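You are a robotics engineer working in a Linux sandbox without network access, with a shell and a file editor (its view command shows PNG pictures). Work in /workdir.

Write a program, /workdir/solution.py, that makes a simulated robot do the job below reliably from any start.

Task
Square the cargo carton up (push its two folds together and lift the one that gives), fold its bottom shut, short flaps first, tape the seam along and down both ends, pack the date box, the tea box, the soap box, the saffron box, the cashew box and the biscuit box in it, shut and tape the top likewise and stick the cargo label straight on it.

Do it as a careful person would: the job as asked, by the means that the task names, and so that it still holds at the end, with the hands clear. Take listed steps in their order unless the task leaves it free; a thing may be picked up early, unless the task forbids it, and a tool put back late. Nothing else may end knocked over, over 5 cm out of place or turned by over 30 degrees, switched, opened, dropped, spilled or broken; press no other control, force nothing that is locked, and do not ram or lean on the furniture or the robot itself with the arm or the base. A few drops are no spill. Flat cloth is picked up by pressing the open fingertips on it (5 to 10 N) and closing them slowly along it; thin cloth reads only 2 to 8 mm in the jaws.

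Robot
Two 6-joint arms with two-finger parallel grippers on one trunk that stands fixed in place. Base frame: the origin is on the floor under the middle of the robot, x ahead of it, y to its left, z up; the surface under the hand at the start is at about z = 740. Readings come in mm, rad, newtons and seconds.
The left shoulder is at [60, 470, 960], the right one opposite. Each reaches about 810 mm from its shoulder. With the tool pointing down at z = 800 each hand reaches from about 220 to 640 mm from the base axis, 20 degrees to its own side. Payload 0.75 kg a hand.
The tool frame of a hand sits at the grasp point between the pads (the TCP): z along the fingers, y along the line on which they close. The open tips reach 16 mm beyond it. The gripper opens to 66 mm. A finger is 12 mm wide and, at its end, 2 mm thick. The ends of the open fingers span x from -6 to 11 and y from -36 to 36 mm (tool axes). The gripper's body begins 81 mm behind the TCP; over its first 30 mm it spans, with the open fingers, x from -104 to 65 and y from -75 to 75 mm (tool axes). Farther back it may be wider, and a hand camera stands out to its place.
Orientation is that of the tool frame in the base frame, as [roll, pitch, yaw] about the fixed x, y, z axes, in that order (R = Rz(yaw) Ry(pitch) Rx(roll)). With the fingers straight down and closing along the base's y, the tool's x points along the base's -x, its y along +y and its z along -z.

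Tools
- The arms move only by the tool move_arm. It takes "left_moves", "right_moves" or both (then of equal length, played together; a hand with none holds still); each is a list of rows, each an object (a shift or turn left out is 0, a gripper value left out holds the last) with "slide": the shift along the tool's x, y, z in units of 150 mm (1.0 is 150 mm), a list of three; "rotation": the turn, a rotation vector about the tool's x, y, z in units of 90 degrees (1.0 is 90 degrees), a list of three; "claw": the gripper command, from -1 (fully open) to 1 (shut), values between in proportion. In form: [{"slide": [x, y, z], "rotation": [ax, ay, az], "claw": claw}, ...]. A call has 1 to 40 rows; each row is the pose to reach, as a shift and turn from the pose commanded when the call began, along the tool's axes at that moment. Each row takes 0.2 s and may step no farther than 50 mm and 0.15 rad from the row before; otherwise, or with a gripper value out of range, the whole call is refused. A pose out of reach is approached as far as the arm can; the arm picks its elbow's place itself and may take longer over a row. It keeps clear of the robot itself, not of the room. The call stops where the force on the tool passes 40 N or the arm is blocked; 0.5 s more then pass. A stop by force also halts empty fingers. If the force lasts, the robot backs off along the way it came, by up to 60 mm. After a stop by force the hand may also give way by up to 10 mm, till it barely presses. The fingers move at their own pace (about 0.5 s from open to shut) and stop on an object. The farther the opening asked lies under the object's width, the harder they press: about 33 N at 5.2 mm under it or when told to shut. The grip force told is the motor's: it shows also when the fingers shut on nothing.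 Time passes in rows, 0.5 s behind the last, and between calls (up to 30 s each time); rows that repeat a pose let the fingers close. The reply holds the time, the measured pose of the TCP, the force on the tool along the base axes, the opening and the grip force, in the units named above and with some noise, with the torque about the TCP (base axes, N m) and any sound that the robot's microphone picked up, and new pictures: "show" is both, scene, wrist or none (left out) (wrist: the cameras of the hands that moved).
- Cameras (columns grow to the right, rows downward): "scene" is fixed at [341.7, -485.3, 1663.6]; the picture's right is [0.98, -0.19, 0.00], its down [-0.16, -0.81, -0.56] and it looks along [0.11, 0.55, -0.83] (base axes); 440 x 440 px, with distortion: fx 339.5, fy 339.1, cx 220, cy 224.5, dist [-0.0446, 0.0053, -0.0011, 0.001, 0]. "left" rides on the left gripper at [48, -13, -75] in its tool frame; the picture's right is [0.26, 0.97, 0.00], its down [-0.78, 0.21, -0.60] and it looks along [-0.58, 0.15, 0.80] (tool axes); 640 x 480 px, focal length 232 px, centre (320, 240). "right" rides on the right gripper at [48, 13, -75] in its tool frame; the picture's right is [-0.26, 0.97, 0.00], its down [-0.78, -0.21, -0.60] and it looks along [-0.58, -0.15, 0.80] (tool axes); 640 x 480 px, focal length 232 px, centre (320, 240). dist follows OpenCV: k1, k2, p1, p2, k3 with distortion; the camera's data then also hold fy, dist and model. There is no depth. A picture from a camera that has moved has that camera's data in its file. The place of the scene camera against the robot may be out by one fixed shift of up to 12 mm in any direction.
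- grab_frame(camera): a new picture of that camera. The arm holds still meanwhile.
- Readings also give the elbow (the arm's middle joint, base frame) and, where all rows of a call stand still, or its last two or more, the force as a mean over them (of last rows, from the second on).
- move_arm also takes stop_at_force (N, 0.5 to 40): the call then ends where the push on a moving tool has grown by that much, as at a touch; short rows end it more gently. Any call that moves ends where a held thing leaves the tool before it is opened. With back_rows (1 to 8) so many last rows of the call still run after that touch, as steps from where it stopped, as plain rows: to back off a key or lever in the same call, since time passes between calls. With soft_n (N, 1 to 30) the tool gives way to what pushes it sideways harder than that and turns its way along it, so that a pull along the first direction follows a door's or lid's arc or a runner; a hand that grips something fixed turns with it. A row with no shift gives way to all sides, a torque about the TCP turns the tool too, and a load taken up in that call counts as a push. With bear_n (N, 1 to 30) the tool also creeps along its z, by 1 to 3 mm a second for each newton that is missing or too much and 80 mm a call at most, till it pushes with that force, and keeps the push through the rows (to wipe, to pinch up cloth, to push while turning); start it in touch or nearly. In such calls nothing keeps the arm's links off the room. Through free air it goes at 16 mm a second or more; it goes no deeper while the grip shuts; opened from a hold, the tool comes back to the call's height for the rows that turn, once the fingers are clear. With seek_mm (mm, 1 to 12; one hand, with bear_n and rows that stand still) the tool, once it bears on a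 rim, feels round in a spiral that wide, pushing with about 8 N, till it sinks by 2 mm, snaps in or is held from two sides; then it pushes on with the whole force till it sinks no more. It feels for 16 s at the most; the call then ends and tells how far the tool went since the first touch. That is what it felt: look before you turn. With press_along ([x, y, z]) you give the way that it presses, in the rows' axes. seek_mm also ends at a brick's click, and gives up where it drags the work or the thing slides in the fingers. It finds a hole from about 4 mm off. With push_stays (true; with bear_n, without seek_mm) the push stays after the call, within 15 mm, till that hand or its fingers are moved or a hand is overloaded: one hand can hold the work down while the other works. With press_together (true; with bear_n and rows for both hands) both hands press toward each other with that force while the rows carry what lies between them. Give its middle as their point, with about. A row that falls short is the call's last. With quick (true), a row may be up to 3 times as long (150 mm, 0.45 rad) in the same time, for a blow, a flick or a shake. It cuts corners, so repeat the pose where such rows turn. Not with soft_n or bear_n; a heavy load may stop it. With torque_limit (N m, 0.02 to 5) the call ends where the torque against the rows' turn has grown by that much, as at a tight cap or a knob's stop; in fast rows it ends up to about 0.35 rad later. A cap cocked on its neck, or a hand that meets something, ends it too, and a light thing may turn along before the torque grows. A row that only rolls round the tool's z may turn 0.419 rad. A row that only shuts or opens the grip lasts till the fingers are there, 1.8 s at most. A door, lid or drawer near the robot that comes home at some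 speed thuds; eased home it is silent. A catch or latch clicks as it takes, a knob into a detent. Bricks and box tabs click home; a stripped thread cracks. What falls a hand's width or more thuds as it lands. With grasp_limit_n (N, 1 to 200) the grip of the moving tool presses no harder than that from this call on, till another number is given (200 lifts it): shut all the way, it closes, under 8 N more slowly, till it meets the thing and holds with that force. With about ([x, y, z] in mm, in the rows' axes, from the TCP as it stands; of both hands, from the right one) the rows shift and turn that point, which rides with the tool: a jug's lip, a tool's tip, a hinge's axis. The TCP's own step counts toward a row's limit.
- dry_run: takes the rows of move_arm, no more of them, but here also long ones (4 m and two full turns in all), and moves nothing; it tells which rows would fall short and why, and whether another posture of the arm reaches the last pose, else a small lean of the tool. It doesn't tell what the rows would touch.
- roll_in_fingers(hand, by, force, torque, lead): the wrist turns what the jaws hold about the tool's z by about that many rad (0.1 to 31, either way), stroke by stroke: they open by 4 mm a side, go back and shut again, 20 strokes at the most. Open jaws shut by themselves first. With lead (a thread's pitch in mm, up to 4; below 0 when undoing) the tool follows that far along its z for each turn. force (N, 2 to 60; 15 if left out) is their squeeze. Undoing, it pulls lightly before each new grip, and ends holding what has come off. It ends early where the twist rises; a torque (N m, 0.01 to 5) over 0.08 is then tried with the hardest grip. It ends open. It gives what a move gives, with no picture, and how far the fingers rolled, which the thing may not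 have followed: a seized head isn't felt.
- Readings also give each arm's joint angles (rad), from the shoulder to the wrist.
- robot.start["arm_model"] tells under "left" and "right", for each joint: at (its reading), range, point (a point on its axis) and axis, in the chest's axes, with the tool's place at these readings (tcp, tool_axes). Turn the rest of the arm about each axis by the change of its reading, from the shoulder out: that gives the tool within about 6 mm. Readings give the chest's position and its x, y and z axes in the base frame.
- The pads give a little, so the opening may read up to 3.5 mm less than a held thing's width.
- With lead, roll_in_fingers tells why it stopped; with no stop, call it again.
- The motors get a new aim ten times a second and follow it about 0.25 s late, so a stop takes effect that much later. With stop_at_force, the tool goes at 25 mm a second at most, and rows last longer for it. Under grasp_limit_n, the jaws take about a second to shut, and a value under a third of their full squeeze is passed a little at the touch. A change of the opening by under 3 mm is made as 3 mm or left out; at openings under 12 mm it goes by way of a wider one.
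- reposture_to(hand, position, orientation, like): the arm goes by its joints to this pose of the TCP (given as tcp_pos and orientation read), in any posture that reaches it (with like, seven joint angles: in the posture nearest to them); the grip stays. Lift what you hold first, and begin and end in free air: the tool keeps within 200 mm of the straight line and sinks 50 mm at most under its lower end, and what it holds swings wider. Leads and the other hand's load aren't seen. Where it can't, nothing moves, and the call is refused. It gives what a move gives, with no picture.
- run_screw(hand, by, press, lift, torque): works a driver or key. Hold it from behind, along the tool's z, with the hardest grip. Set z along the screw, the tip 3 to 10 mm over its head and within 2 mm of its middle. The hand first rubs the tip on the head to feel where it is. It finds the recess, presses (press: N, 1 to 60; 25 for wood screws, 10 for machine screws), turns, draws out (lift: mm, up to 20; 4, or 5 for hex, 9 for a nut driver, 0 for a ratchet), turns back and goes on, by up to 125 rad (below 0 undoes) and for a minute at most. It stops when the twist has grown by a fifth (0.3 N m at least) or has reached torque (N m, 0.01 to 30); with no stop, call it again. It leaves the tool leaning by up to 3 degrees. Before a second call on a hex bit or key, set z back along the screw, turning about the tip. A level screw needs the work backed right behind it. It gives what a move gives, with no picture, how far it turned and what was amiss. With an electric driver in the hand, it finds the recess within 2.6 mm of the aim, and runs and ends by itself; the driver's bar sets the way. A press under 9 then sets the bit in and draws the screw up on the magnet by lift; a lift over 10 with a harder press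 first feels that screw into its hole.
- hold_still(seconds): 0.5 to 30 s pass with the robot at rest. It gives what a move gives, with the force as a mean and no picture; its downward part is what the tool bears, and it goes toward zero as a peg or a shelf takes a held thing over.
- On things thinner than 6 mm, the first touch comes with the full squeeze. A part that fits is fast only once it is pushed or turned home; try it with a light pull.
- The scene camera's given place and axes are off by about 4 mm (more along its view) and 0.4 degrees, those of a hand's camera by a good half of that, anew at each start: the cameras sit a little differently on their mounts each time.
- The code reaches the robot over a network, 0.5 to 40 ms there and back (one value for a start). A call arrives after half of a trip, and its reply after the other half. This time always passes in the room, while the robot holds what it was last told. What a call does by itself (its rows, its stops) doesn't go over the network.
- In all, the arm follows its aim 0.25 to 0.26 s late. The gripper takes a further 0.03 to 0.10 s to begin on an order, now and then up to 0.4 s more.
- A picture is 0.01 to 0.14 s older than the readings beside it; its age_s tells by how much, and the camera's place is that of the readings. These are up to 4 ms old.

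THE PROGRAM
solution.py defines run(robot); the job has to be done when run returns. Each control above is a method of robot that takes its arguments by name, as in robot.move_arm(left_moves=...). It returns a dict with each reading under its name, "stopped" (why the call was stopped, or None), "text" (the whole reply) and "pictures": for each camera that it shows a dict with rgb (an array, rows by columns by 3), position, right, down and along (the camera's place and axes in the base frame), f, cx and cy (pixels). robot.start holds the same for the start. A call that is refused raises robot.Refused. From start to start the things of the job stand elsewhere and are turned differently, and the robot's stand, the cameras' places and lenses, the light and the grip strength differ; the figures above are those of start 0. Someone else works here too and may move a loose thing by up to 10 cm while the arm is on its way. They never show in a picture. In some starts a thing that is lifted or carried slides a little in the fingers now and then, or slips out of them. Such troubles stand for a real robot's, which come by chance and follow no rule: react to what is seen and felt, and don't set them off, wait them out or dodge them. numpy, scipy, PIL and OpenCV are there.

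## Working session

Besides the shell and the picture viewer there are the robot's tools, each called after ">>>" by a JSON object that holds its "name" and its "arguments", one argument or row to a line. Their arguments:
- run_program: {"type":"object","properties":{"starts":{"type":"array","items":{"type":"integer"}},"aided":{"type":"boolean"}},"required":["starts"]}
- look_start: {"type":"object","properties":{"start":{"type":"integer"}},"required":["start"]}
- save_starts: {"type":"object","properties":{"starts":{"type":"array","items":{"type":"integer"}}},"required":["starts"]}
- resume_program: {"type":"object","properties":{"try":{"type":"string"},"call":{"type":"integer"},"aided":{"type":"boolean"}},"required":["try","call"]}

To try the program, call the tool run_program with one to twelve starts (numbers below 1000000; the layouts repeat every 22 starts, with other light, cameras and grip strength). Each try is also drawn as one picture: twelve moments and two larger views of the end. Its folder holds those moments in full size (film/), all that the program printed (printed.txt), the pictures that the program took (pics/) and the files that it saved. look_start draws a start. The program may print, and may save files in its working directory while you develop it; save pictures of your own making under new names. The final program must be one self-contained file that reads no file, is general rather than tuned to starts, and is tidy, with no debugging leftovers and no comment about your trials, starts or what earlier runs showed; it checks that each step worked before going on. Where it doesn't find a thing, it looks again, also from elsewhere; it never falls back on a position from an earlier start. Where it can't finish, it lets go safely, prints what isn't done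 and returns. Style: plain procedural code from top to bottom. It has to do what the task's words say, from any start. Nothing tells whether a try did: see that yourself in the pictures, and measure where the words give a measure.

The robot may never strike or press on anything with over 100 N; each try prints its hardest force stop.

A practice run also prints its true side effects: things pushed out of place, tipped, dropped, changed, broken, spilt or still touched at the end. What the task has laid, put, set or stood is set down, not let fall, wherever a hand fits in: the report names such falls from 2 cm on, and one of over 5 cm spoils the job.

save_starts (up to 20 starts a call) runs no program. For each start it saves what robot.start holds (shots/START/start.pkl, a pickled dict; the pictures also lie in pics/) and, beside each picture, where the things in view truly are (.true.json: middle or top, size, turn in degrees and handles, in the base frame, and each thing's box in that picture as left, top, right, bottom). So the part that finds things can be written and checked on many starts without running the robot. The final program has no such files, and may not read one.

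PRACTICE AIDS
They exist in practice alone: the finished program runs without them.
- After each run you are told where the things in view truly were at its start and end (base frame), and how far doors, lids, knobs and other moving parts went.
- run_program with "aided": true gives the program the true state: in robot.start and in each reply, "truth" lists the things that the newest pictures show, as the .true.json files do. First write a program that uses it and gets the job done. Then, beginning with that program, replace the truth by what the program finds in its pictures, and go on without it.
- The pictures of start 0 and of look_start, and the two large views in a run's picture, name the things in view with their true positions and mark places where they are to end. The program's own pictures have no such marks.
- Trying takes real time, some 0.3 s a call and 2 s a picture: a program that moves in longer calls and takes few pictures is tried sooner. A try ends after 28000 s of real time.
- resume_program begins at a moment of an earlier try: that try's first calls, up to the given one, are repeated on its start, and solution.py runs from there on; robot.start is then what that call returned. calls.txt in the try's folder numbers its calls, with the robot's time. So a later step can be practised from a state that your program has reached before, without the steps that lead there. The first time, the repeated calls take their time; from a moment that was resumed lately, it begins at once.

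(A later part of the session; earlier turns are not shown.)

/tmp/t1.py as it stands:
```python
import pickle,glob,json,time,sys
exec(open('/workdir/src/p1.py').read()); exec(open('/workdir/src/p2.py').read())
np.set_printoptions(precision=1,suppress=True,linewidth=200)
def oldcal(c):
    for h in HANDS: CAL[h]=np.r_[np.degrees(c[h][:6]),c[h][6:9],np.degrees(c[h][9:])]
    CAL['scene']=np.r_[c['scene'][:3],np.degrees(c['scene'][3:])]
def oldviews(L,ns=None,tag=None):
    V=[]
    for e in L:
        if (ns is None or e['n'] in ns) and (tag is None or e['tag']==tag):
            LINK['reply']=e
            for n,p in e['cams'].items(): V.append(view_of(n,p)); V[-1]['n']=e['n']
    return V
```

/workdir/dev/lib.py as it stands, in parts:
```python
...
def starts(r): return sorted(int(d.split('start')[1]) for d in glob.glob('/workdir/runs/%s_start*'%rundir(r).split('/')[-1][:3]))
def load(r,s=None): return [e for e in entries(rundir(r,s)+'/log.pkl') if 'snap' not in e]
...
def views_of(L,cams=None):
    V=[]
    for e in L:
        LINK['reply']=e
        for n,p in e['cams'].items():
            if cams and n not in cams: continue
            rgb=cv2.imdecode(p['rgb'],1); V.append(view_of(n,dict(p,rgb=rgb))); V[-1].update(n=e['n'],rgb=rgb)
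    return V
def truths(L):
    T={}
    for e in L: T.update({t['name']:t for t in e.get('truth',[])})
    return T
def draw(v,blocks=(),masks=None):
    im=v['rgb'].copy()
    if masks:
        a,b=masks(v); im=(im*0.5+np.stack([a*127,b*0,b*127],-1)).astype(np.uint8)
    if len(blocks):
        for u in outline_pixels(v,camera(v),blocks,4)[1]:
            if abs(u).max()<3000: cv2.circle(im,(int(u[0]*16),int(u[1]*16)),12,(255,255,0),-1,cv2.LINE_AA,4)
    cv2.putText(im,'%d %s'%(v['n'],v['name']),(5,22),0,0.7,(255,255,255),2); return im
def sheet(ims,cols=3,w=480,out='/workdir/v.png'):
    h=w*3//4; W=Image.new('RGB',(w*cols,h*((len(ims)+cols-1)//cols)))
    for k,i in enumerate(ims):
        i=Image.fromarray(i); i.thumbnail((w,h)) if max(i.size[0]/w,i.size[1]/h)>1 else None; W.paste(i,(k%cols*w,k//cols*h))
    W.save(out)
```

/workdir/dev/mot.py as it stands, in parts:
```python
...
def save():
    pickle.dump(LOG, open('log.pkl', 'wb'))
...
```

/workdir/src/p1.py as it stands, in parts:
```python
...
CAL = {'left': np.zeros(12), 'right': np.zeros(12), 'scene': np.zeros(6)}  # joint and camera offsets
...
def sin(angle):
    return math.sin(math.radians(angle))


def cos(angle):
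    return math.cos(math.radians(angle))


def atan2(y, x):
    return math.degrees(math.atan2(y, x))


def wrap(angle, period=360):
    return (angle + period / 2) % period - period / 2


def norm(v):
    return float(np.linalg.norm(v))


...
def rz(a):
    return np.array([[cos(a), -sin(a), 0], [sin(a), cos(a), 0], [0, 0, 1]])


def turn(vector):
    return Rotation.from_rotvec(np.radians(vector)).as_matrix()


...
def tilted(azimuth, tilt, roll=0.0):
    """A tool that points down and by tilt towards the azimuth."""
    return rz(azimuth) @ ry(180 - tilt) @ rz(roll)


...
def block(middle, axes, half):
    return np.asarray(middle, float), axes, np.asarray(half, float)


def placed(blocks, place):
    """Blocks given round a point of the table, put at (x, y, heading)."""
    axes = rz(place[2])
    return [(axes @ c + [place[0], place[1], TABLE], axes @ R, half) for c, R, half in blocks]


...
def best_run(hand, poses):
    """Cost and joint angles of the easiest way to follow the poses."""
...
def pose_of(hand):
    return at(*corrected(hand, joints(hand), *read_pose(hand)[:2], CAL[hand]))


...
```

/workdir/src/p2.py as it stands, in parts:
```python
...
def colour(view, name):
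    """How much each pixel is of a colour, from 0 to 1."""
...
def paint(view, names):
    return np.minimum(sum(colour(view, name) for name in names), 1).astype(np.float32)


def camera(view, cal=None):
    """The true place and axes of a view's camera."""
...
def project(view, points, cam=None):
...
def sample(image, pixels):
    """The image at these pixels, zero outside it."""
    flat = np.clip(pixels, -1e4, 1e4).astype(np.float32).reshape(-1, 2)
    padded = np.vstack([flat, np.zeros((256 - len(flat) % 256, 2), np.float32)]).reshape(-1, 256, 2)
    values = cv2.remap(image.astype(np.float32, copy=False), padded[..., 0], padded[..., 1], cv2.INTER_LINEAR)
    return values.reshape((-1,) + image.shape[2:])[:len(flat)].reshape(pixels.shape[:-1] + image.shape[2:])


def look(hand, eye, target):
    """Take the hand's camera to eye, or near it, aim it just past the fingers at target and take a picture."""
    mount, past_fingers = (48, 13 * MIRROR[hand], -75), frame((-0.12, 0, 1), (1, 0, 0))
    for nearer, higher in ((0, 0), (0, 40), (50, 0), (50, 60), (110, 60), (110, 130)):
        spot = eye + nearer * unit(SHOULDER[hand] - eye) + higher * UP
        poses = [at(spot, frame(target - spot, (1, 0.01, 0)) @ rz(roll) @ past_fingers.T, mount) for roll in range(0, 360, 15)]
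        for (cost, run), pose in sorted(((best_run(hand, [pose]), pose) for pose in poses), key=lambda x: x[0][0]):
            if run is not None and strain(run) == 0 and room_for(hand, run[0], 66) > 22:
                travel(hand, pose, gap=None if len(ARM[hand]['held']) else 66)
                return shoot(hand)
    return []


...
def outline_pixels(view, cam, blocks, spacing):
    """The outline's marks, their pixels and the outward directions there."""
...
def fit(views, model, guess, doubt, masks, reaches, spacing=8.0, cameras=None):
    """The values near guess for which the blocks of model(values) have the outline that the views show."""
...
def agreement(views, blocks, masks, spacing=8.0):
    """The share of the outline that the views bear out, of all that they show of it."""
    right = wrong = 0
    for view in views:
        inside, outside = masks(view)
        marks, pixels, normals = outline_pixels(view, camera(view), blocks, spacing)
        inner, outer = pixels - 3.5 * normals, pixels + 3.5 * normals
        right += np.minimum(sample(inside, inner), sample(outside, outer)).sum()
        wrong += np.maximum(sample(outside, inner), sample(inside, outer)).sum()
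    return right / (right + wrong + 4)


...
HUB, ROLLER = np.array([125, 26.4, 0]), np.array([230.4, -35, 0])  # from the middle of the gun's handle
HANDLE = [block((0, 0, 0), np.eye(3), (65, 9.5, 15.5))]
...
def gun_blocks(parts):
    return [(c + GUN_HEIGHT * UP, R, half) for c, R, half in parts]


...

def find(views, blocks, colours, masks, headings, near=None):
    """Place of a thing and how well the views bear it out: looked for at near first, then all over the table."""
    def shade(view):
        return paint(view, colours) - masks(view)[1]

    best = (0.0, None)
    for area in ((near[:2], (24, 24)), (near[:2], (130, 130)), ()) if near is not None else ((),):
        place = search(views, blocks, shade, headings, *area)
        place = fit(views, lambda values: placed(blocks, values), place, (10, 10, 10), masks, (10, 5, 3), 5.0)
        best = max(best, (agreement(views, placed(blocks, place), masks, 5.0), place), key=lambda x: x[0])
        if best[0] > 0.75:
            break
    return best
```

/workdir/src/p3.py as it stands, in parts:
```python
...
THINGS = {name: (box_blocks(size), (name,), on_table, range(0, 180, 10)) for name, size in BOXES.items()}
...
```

View /workdir/v.png

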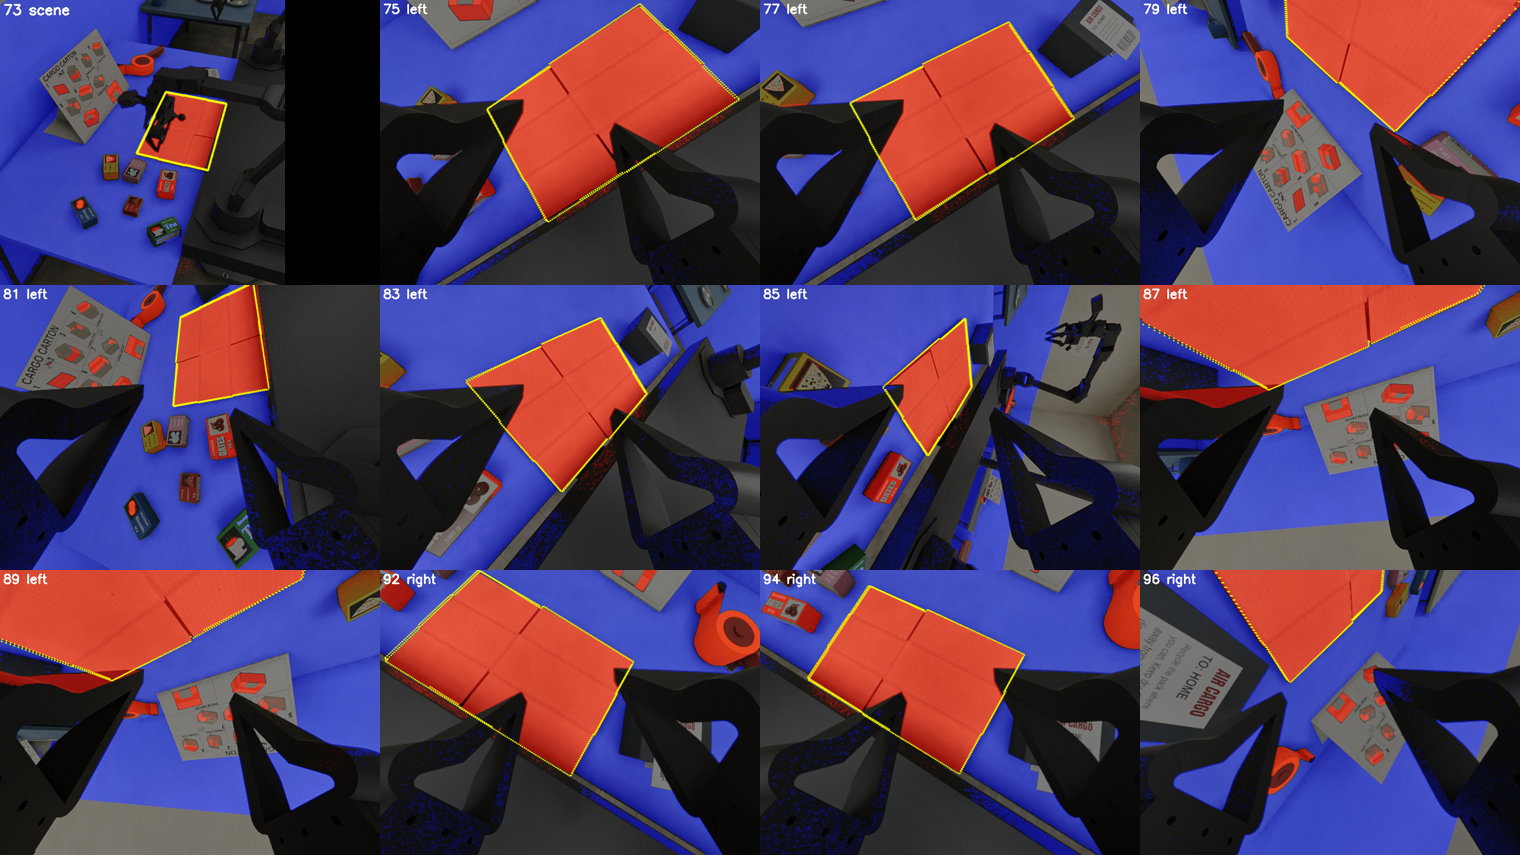

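```bash
cd /workdir; cat > /tmp/a.py <<'E'
exec(open('/workdir/dev/lib.py').read())
def own(views,blocks,colours):
    c,R,half=blocks[0]; g=np.array([(a,b,1) for a in np.linspace(-.9,.9,12) for b in np.linspace(-.9,.9,12)]); P=c+(g*half)@R.T
    return sum(sample(paint(v,colours),project(v,P)).sum() for v in views)/(sum(sample(1-colour(v,'dark'),project(v,P)).sum() for v in views)+1)
for s in starts('081'):
    L=load('081',s)
    if s==11: continue
    CAL.update(L[-1]['cal']); V=views_of([e for e in L[-12:] if e['cams'] and 'calibrate' not in e['tag']]); T=truths(L); g=np.r_[L[-1]['place']['carton'][:2]-T['cargo carton']['centre'][:2]]
    o=[]
    for n in THINGS:
        if n=='carton': continue
        t0=time.time(); sc,p=find(V,*THINGS[n]); t=T.get({'gun':'red tape gun','label':'cargo label'}.get(n,n+' box'))
        e=p if not t else np.r_[p[:2]-g-(t['handles'][0] if n=='gun' else t['centre'])[:2],wrap(p[2]-t['yaw']-90*(n=='label'),180)]
        o.append('%s %d/%d (%.0f %.0f %.0f)'%(n[:3],100*sc,100*own(V,placed(THINGS[n][0],p),THINGS[n][1]),*e))
    print(s,' '.join(o))
    if s==5: sheet([draw(v) for v in V],3,480)
E
time python3 /tmp/a.py
```

```text
0 dat 87/26 (2 1 1) tea 83/43 (1 1 -1) soa 81/62 (6 1 -4) saf 91/80 (2 2 -2) cas 92/61 (3 3 -1) bis 92/49 (1 3 0) gun 89/92 (1 2 0) lab 57/85 (-3 1 -0) lea 53/91 (747 4 6)
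1 dat 83/28 (-1 2 1) tea 74/44 (-2 2 0) soa 98/49 (-2 3 -0) saf 96/78 (-2 3 -0) cas 97/62 (-1 4 1) bis 53/32 (0 -3 2) gun 52/4 (-94 99 -66) lab 72/86 (0 -5 1) lea 54/94 (674 42 14)
2 dat 93/27 (-2 0 -1) tea 78/40 (-3 1 -0) soa 98/51 (-2 2 -0) saf 83/78 (-2 2 2) cas 93/65 (-3 0 -1) bis 85/43 (-2 -1 2) gun 41/3 (-92 96 -62) lab 62/91 (3 -1 -0) lea 58/86 (646 154 -2)
3 dat 96/15 (0 1 1) tea 71/32 (0 -2 2) soa 85/60 (-0 -1 -0) saf 97/53 (-0 -0 2) cas 96/61 (-0 -0 1) bis 94/47 (1 -1 0) gun 91/97 (2 2 -0) lab 40/94 (380 299 43) lea 62/93 (631 45 -0)
5 dat 92/28 (-5 1 1) tea 66/37 (-6 1 1) soa 95/58 (-4 3 0) saf 95/74 (-7 3 1) cas 78/55 (-3 4 -1) bis 92/37 (-6 5 -1) gun 60/12 (-129 110 -84) lab 36/89 (5 -2 -0) lea 60/98 (658 54 -1)
7 dat 85/31 (2 3 0) tea 56/39 (3 3 -1) soa 91/60 (0 -0 -1) saf 83/59 (-0 0 0) cas 73/60 (1 -0 -1) bis 80/45 (2 1 2) gun 76/90 (-6 4 -2) lab 60/83 (-4 0 -1) lea 61/96 (663 48 -0)
12 dat 85/23 (5 5 -0) tea 70/42 (7 3 -1) soa 86/30 (6 2 -0) saf 97/70 (6 0 -0) cas 96/52 (6 2 -0) bis 91/43 (3 1 -1) gun 67/87 (-6 -1 -3) lab 51/93 (-3 0 1) lea 54/93 (624 -33 -0)
14 dat 87/34 (-3 3 -1) tea 82/51 (-2 3 3) soa 91/44 (-2 1 -0) saf 98/77 (-2 2 0) cas 77/70 (-2 1 -1) bis 92/47 (-1 2 2) gun 90/77 (-4 2 -0) lab 43/79 (-8 21 -32) lea 70/93 (705 55 -7)
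19 dat 88/22 (-2 1 4) tea 59/41 (-2 1 0) soa 82/49 (-2 1 1) saf 96/55 (-3 -1 1) cas 55/42 (1 3 1) bis 76/30 (-3 4 -0) gun 90/88 (8 6 1) lab 80/84 (7 -3 1) lea 63/96 (685 -42 12)
real	0m44.844s
user	0m44.480s
sys	0m0.218s
```

View /workdir/v.png

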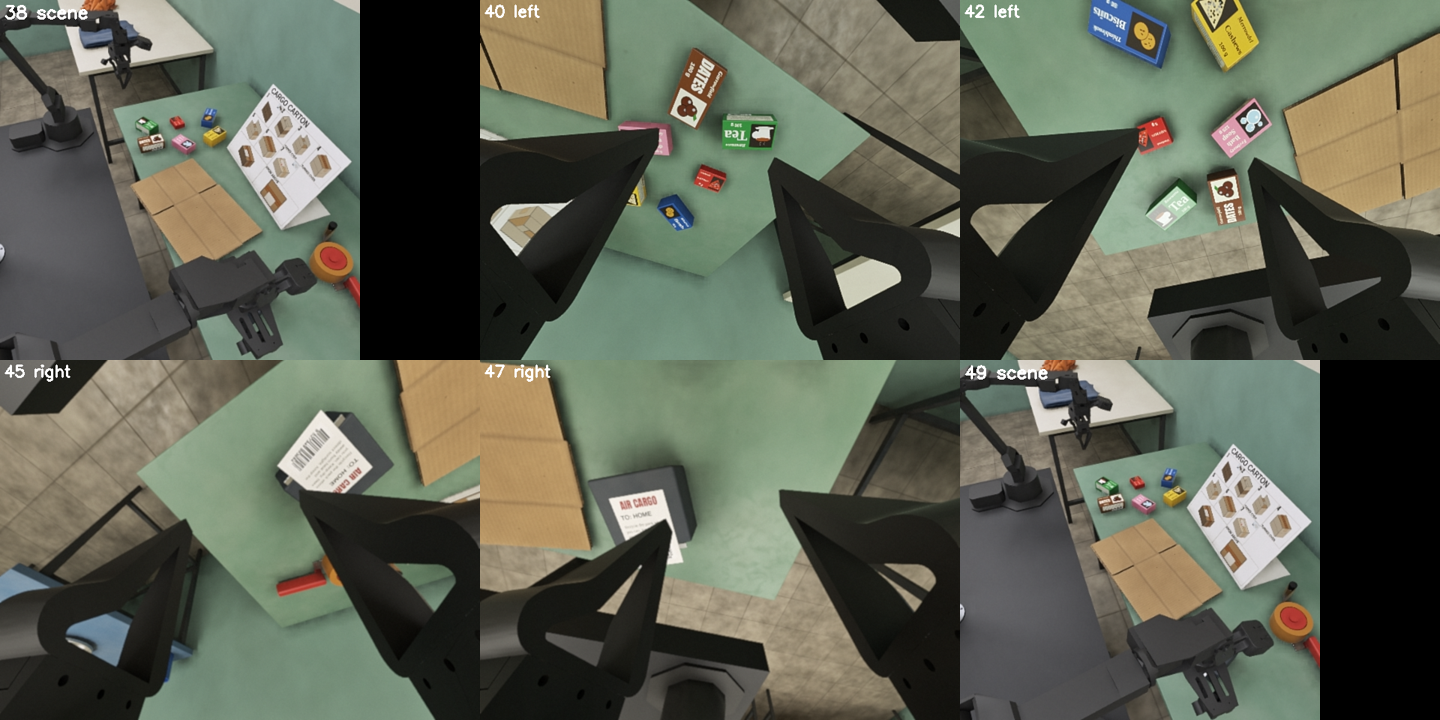

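```bash
cd /workdir; python3 - <<'E'
import re
s=open('src/p2.py').read()
s=s.replace('''def look(hand, eye, target):
    """Take the hand's camera to eye, or near it, aim it just past the fingers at target and take a picture."""''','''def look(hand, eye, target, across=(0, 0, 0)):
    """Take a picture of target from eye, or near it, aiming just past the fingers; its rows run along across."""''')
s=s.replace('''        for (cost, run), pose in sorted(((best_run(hand, [pose]), pose) for pose in poses), key=lambda x: x[0][0]):''','''        options = [best_run(hand, [pose]) + (pose,) for pose in poses]
        for _, run, pose in sorted(options, key=lambda x: x[0] + 6 * norm(np.cross(x[2][1][:, 1], across))):''')
s=s.replace('''        wrong += np.maximum(sample(outside, inner), sample(inside, outer)).sum()''','''        wrong += np.maximum(sample(outside - colour(view, 'dark'), inner), sample(inside, outer)).sum()''')
s=s.replace('''def find(views, blocks, colours, masks, headings, near=None):''','''def share_of(views, colours, points):
    """The share of these points that the views show in the colours, of those that no arm hides."""
    pixels = [project(view, points) for view in views]
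    return (sum(sample(paint(view, colours), p).sum() for view, p in zip(views, pixels))
            / (sum(sample(1 - colour(view, 'dark'), p).sum() for view, p in zip(views, pixels)) + 0.1 * len(points)))


def points_of(blocks, heights=(-1, 0, 1), count=5):
    grid = np.array([(x, y, z) for x in np.linspace(-1, 1, count) for y in np.linspace(-1, 1, count) for z in heights])
    return np.vstack([c + (grid * half) @ R.T for c, R, half in blocks])


def find(views, blocks, colours, masks, headings, near=None):''')
s=s.replace('''        best = max(best, (agreement(views, placed(blocks, place), masks, 5.0), place), key=lambda x: x[0])
        if best[0] > 0.75:''','''        found = placed(blocks, place)
        score = agreement(views, found, masks, 5.0) * min(1, share_of(views, colours, points_of(found[:1], (1,), 14)) / 0.14)
        best = max(best, (score, place), key=lambda x: x[0])
        if score > 0.7:''').replace("best = (0.0, None)\n    for area","best = (-1.0, None)\n    for area")
open('src/p2.py','w').write(s)
E
cat > /tmp/a.py <<'E'
exec(open('/workdir/dev/lib.py').read())
def disc(r,z): return [block(HUB+[0,0,z-1],rz(a),(r*cos(7.5),r*sin(7.5),1)) for a in range(0,180,15)]
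def red(v): return colour(v,'red'),1-colour(v,'red')
ims=[]
for s in (0,3,14,19):
    L=load('081',s); CAL.update(L[-1]['cal']); V=views_of([e for e in L[-35:] if e['cams']],('right',))
    sc,p=find(V,*THINGS['gun']); 
    x=fit(V,lambda v: placed(gun_blocks(disc(v[0],v[1])),p),(36,25),(5,5),red,(8,4,3),3.)
    y=fit(V,lambda v: placed(gun_blocks([block((v[3],0,0),np.eye(3),v[:3])]),p),(65,9.5,15.5,0),(5,2,2,5),red,(8,4,3),3.)
    print(s,sc,p,x,y)
E
python3 /tmp/a.py
cat > /tmp/b.py <<'E'
exec(open('/tmp/t1.py').read()); from PIL import Image
def disc(r,z): return [block(HUB+[0,0,z-1],rz(a),(r*cos(7.5),4.6,1)) for a in range(0,180,15)]
def red(v): return colour(v,'red'),1-colour(v,'red')
ims=[]
for r,n in (('068',126),('069',128),('073',283)):
    L=pickle.load(open('/workdir/runs/%s_start18/log.pkl'%r,'rb')); e=[e for e in L if e['n']==n][0]; oldcal(e['cal']); v=[v for v in oldviews(L,[n]) if v['name']=='right'][0]
    P,R,_=pose_of('right'); A0=tilted(0,52,180).T
    def inhand(x): T=turn(x[:3]); return T@(A0@[-38,0,6])+x[3:6],T@A0
    def model(x):
        h,A=inhand(x); return [block(P+R@(h+A@c),R@A@B,half) for c,B,half in HANDLE+disc(x[6],x[7])]
    x=fit([v],model,[0,0,0,0,0,0,36,25],[1.5,8,1.5,8,1,8,2,.5],red,(50,25,10,4),4.)
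    h,A=inhand(x); g=[t for t in e['truth'] if 'gun' in t['name']]
    print(x,'%.2f'%agreement([v],model(x),red,4.),h,'pitch %.1f'%atan2(A[2,0],-A[2,2]),'handle',P+R@h+[7,-4,0],'mid',P+R@(h+A@[88.6,17.5,0])+[7,-4,0],g and (g[0]['handles'],g[0]['centre'],g[0]['tilt']),'tilt %.1f'%np.degrees(np.arccos((R@A)[2,2])))
    im=e['cams']['right']['rgb'].copy()
    for u in outline_pixels(v,camera(v),model(x),4)[1]:
        if abs(u).max()<2000: cv2.circle(im,(int(u[0]),int(u[1])),1,(0,255,255),-1)
    ims.append(im[:,60:500])
Image.fromarray(np.hstack(ims)).save('/workdir/v.png')
E
python3 /tmp/b.py
```

```text
0 0.68666655 [ 746.9 -479.2   92.8] [38.5 28.4] [66.7  8.  16.7  0.7]
3 0.73199177 [ 520.9 -460.6   79.3] [38.  24.6] [64.9 10.  16.7 -0.1]
14 0.7195257 [ 522.8 -410.    74.1] [37.  23.6] [63.9 10.3 13.1 -1.1]
19 0.71423995 [ 647.9 -532.2   81. ] [37.8 25.7] [63.6  9.1 15.8  1. ]
[-0.4 -0.6 -0.4 -0.4  0.7 -2.2 35.4 24.8] 0.72 [-18.7   0.6 -36. ] pitch 52.6 handle [ 540.1 -492.9  826.3] mid [ 525.9 -405.2  810. ] ([[540.0, -486.0, 822.0]], [525.0, -394.0, 805.0], 11) tilt 10.6
[-0.4 -2.5 -0.1 -0.3  0.5  0.4 35.7 25.1] 0.71 [-17.5   0.3 -34. ] pitch 54.5 handle [ 538.4 -489.9  824.6] mid [ 524.8 -402.7  805.5] ([[538.0, -483.0, 820.0]], [524.0, -391.0, 801.0], 12) tilt 12.5
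[-0.4  4.3 -0.9 -5.9  0.7 -4.9 36.5 25. ] 0.65 [-27.    0.7 -37.1] pitch 47.7 handle [ 533.3 -491.7  956.3] mid [ 517.4 -403.3  946.9] ([[533.0, -486.0, 951.0]], [517.0, -393.0, 942.0], 5) tilt 5.9
```

View /workdir/v.png

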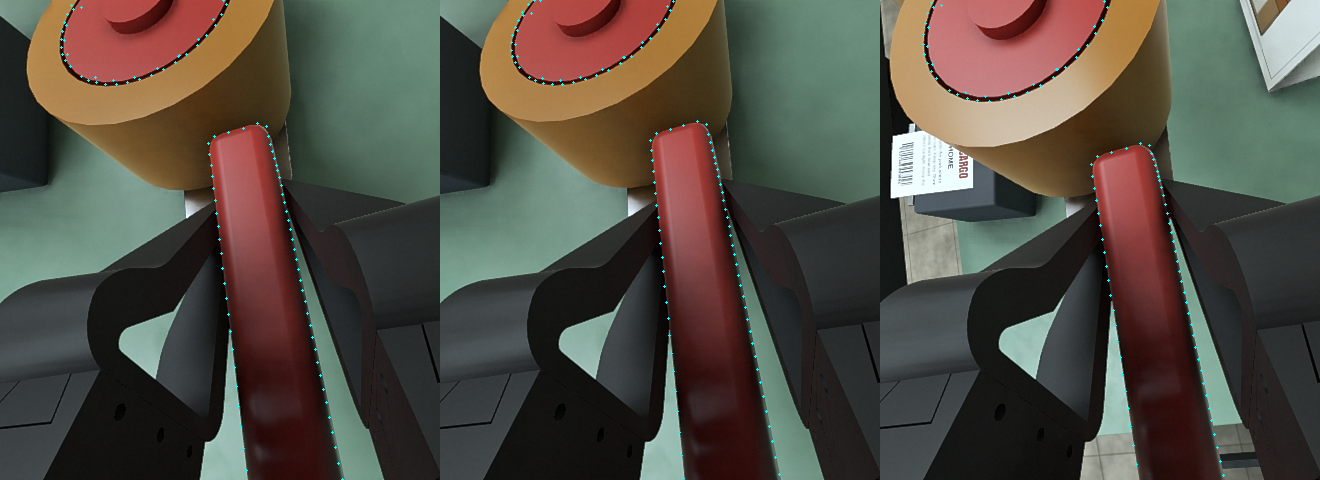

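```bash
cd /workdir; cat > /tmp/b.py <<'E'
exec(open('/tmp/t1.py').read()); from PIL import Image
def disc(r,z): return [block(HUB+[0,0,z-1],rz(a),(r*cos(7.5),r*sin(7.5),1)) for a in range(0,180,15)]
def red(v): return colour(v,'red'),1-colour(v,'red')
D=[]
for r,n in (('068',126),('069',128),('073',283)):
    L=pickle.load(open('/workdir/runs/%s_start18/log.pkl'%r,'rb')); e=[e for e in L if e['n']==n][0]; oldcal(e['cal']); v=[v for v in oldviews(L,[n]) if v['name']=='right'][0]
    D.append((v,pose_of('right'),[t for t in e['truth'] if 'gun' in t['name']][0]))
for rad,hh in ((36,(65,9.5,15.5)),(38,(65,9.5,15.5)),(38,(65,9.5,14)),(38,(64,9,14)),(37.5,(64,9.5,13))):
  print(rad,hh)
  for v,(P,R,_),g in D:
    A0=tilted(0,52,180).T
    def inhand(x): T=turn(x[:3]); return T@(A0@[-38,0,6])+x[3:6],T@A0
    def model(x):
        h,A=inhand(x); return [block(P+R@(h+A@c),R@A@B,half) for c,B,half in [block((0,0,0),np.eye(3),hh)]+disc(rad,25)]
    x=fit([v],model,np.zeros(6),[1.5,8,1.5,8,1.5,8],red,(50,25,10,4),4.)
    h,A=inhand(x); mid=np.array(g['centre'])-g['handles'][0]
    print('  ',x,'%.2f'%agreement([v],model(x),red,4.),h,'pitch %.1f'%atan2(A[2,0],-A[2,2]),'err',(R@A).T@(P+R@h+[7,-4,0]-g['handles'][0]),'mid',(R@A).T@mid,'roller',h+A@ROLLER)
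E
python3 /tmp/b.py
```

```text
36 (65, 9.5, 15.5)
   [-0.6 -0.6 -0.6 -0.2  0.7 -1.7] 0.71 [-18.5   0.6 -35.5] pitch 52.6 err [-7.1 -0.4  2.9] mid [92.9 18.6  0.3] roller [121.7  36.1 147.2]
   [-0.5 -2.4 -0.3 -0.1  0.5  0.9] 0.72 [-17.3   0.3 -33.5] pitch 54.4 err [-7.2 -0.7  2.8] mid [93.2 18.1  1. ] roller [116.9  36.2 153.7]
   [-0.   3.9 -0.7 -6.1  0.7 -5.9] 0.65 [-27.    0.9 -38.2] pitch 48.1 err [-7.1 -0.6  5.4] mid [93.2 17.3  1.4] roller [127.1  34.2 133.3]
38 (65, 9.5, 15.5)
   [-0.8 -0.9 -1.3  1.5  0.6  1.5] 0.67 [-16.7   0.6 -32.5] pitch 52.9 err [-3.5 -0.4  2.5] mid [93.  18.1  0.9] roller [123.2  34.8 150.8]
   [-1.1 -1.9 -0.8  1.3  0.4  5. ] 0.64 [-16.2  -0.  -29.2] pitch 53.9 err [-3.1 -0.4  1.3] mid [93.2 18.4  0.4] roller [120.1  36.5 156.2]
   [-1.2  5.1 -1.4 -4.9  0.6 -2.1] 0.57 [-26.5   0.3 -33.9] pitch 46.9 err [-3.5 -0.1  3. ] mid [93.  18.1 -0.3] roller [131.8  35.5 133.4]
38 (65, 9.5, 14)
   [-0.9 -1.6 -1.3  1.7  0.7 -0.4] 0.70 [-16.    0.6 -34.5] pitch 53.6 err [-4.8 -0.4  4.2] mid [93.  18.3  2.1] roller [121.6  35.3 150.3]
   [-1.1 -3.  -0.9  1.8  0.5  3.1] 0.66 [-15.1   0.1 -31.5] pitch 55.0 err [-4.3 -0.5  3.5] mid [93.2 18.3  2.2] roller [117.7  36.7 156.5]
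   [-1.1  3.9 -1.4 -4.5  0.6 -3.8] 0.63 [-25.4   0.5 -36.1] pitch 48.1 err [-4.5 -0.3  5.2] mid [93.1 17.9  1.7] roller [129.3  35.2 134.6]
38 (64, 9, 14)
   [-1.1 -2.3 -1.3  2.   1.2 -2.8] 0.73 [-15.3   1.  -37.2] pitch 54.3 err [-6.6 -0.9  6.2] mid [92.9 18.5  3.2] roller [120.   36.4 149.2]
   [-1.7 -3.4 -0.9  1.9  1.   0.3] 0.73 [-14.8   0.2 -34.3] pitch 55.4 err [-6.5 -0.8  5.3] mid [93. 19.  3.] roller [116.8  38.6 154.2]
   [-1.6  3.6 -1.6 -4.2  1.  -5.7] 0.62 [-24.9   0.6 -38.1] pitch 48.5 err [-5.7 -0.6  6.8] mid [93.  18.4  2.4] roller [128.9  36.6 133.3]
37.5 (64, 9.5, 13)
   [-0.5 -2.3 -1.1  1.7  0.6 -1.6] 0.75 [-15.6   0.7 -36. ] pitch 54.3 err [-5.8 -0.5  5.3] mid [93.  17.9  3. ] roller [119.6  34.5 150.8]
   [-0.8 -3.4 -0.7  1.7  0.3  2.1] 0.74 [-14.9   0.  -32.6] pitch 55.4 err [-5.2 -0.5  4.2] mid [93.2 18.1  2.9] roller [116.3  36.  156.6]
   [-1.   3.5 -1.3 -4.7  0.6 -5.3] 0.61 [-25.4   0.5 -37.7] pitch 48.5 err [-5.7 -0.3  6.2] mid [93.1 17.9  2.3] roller [128.   35.3 134.2]
```

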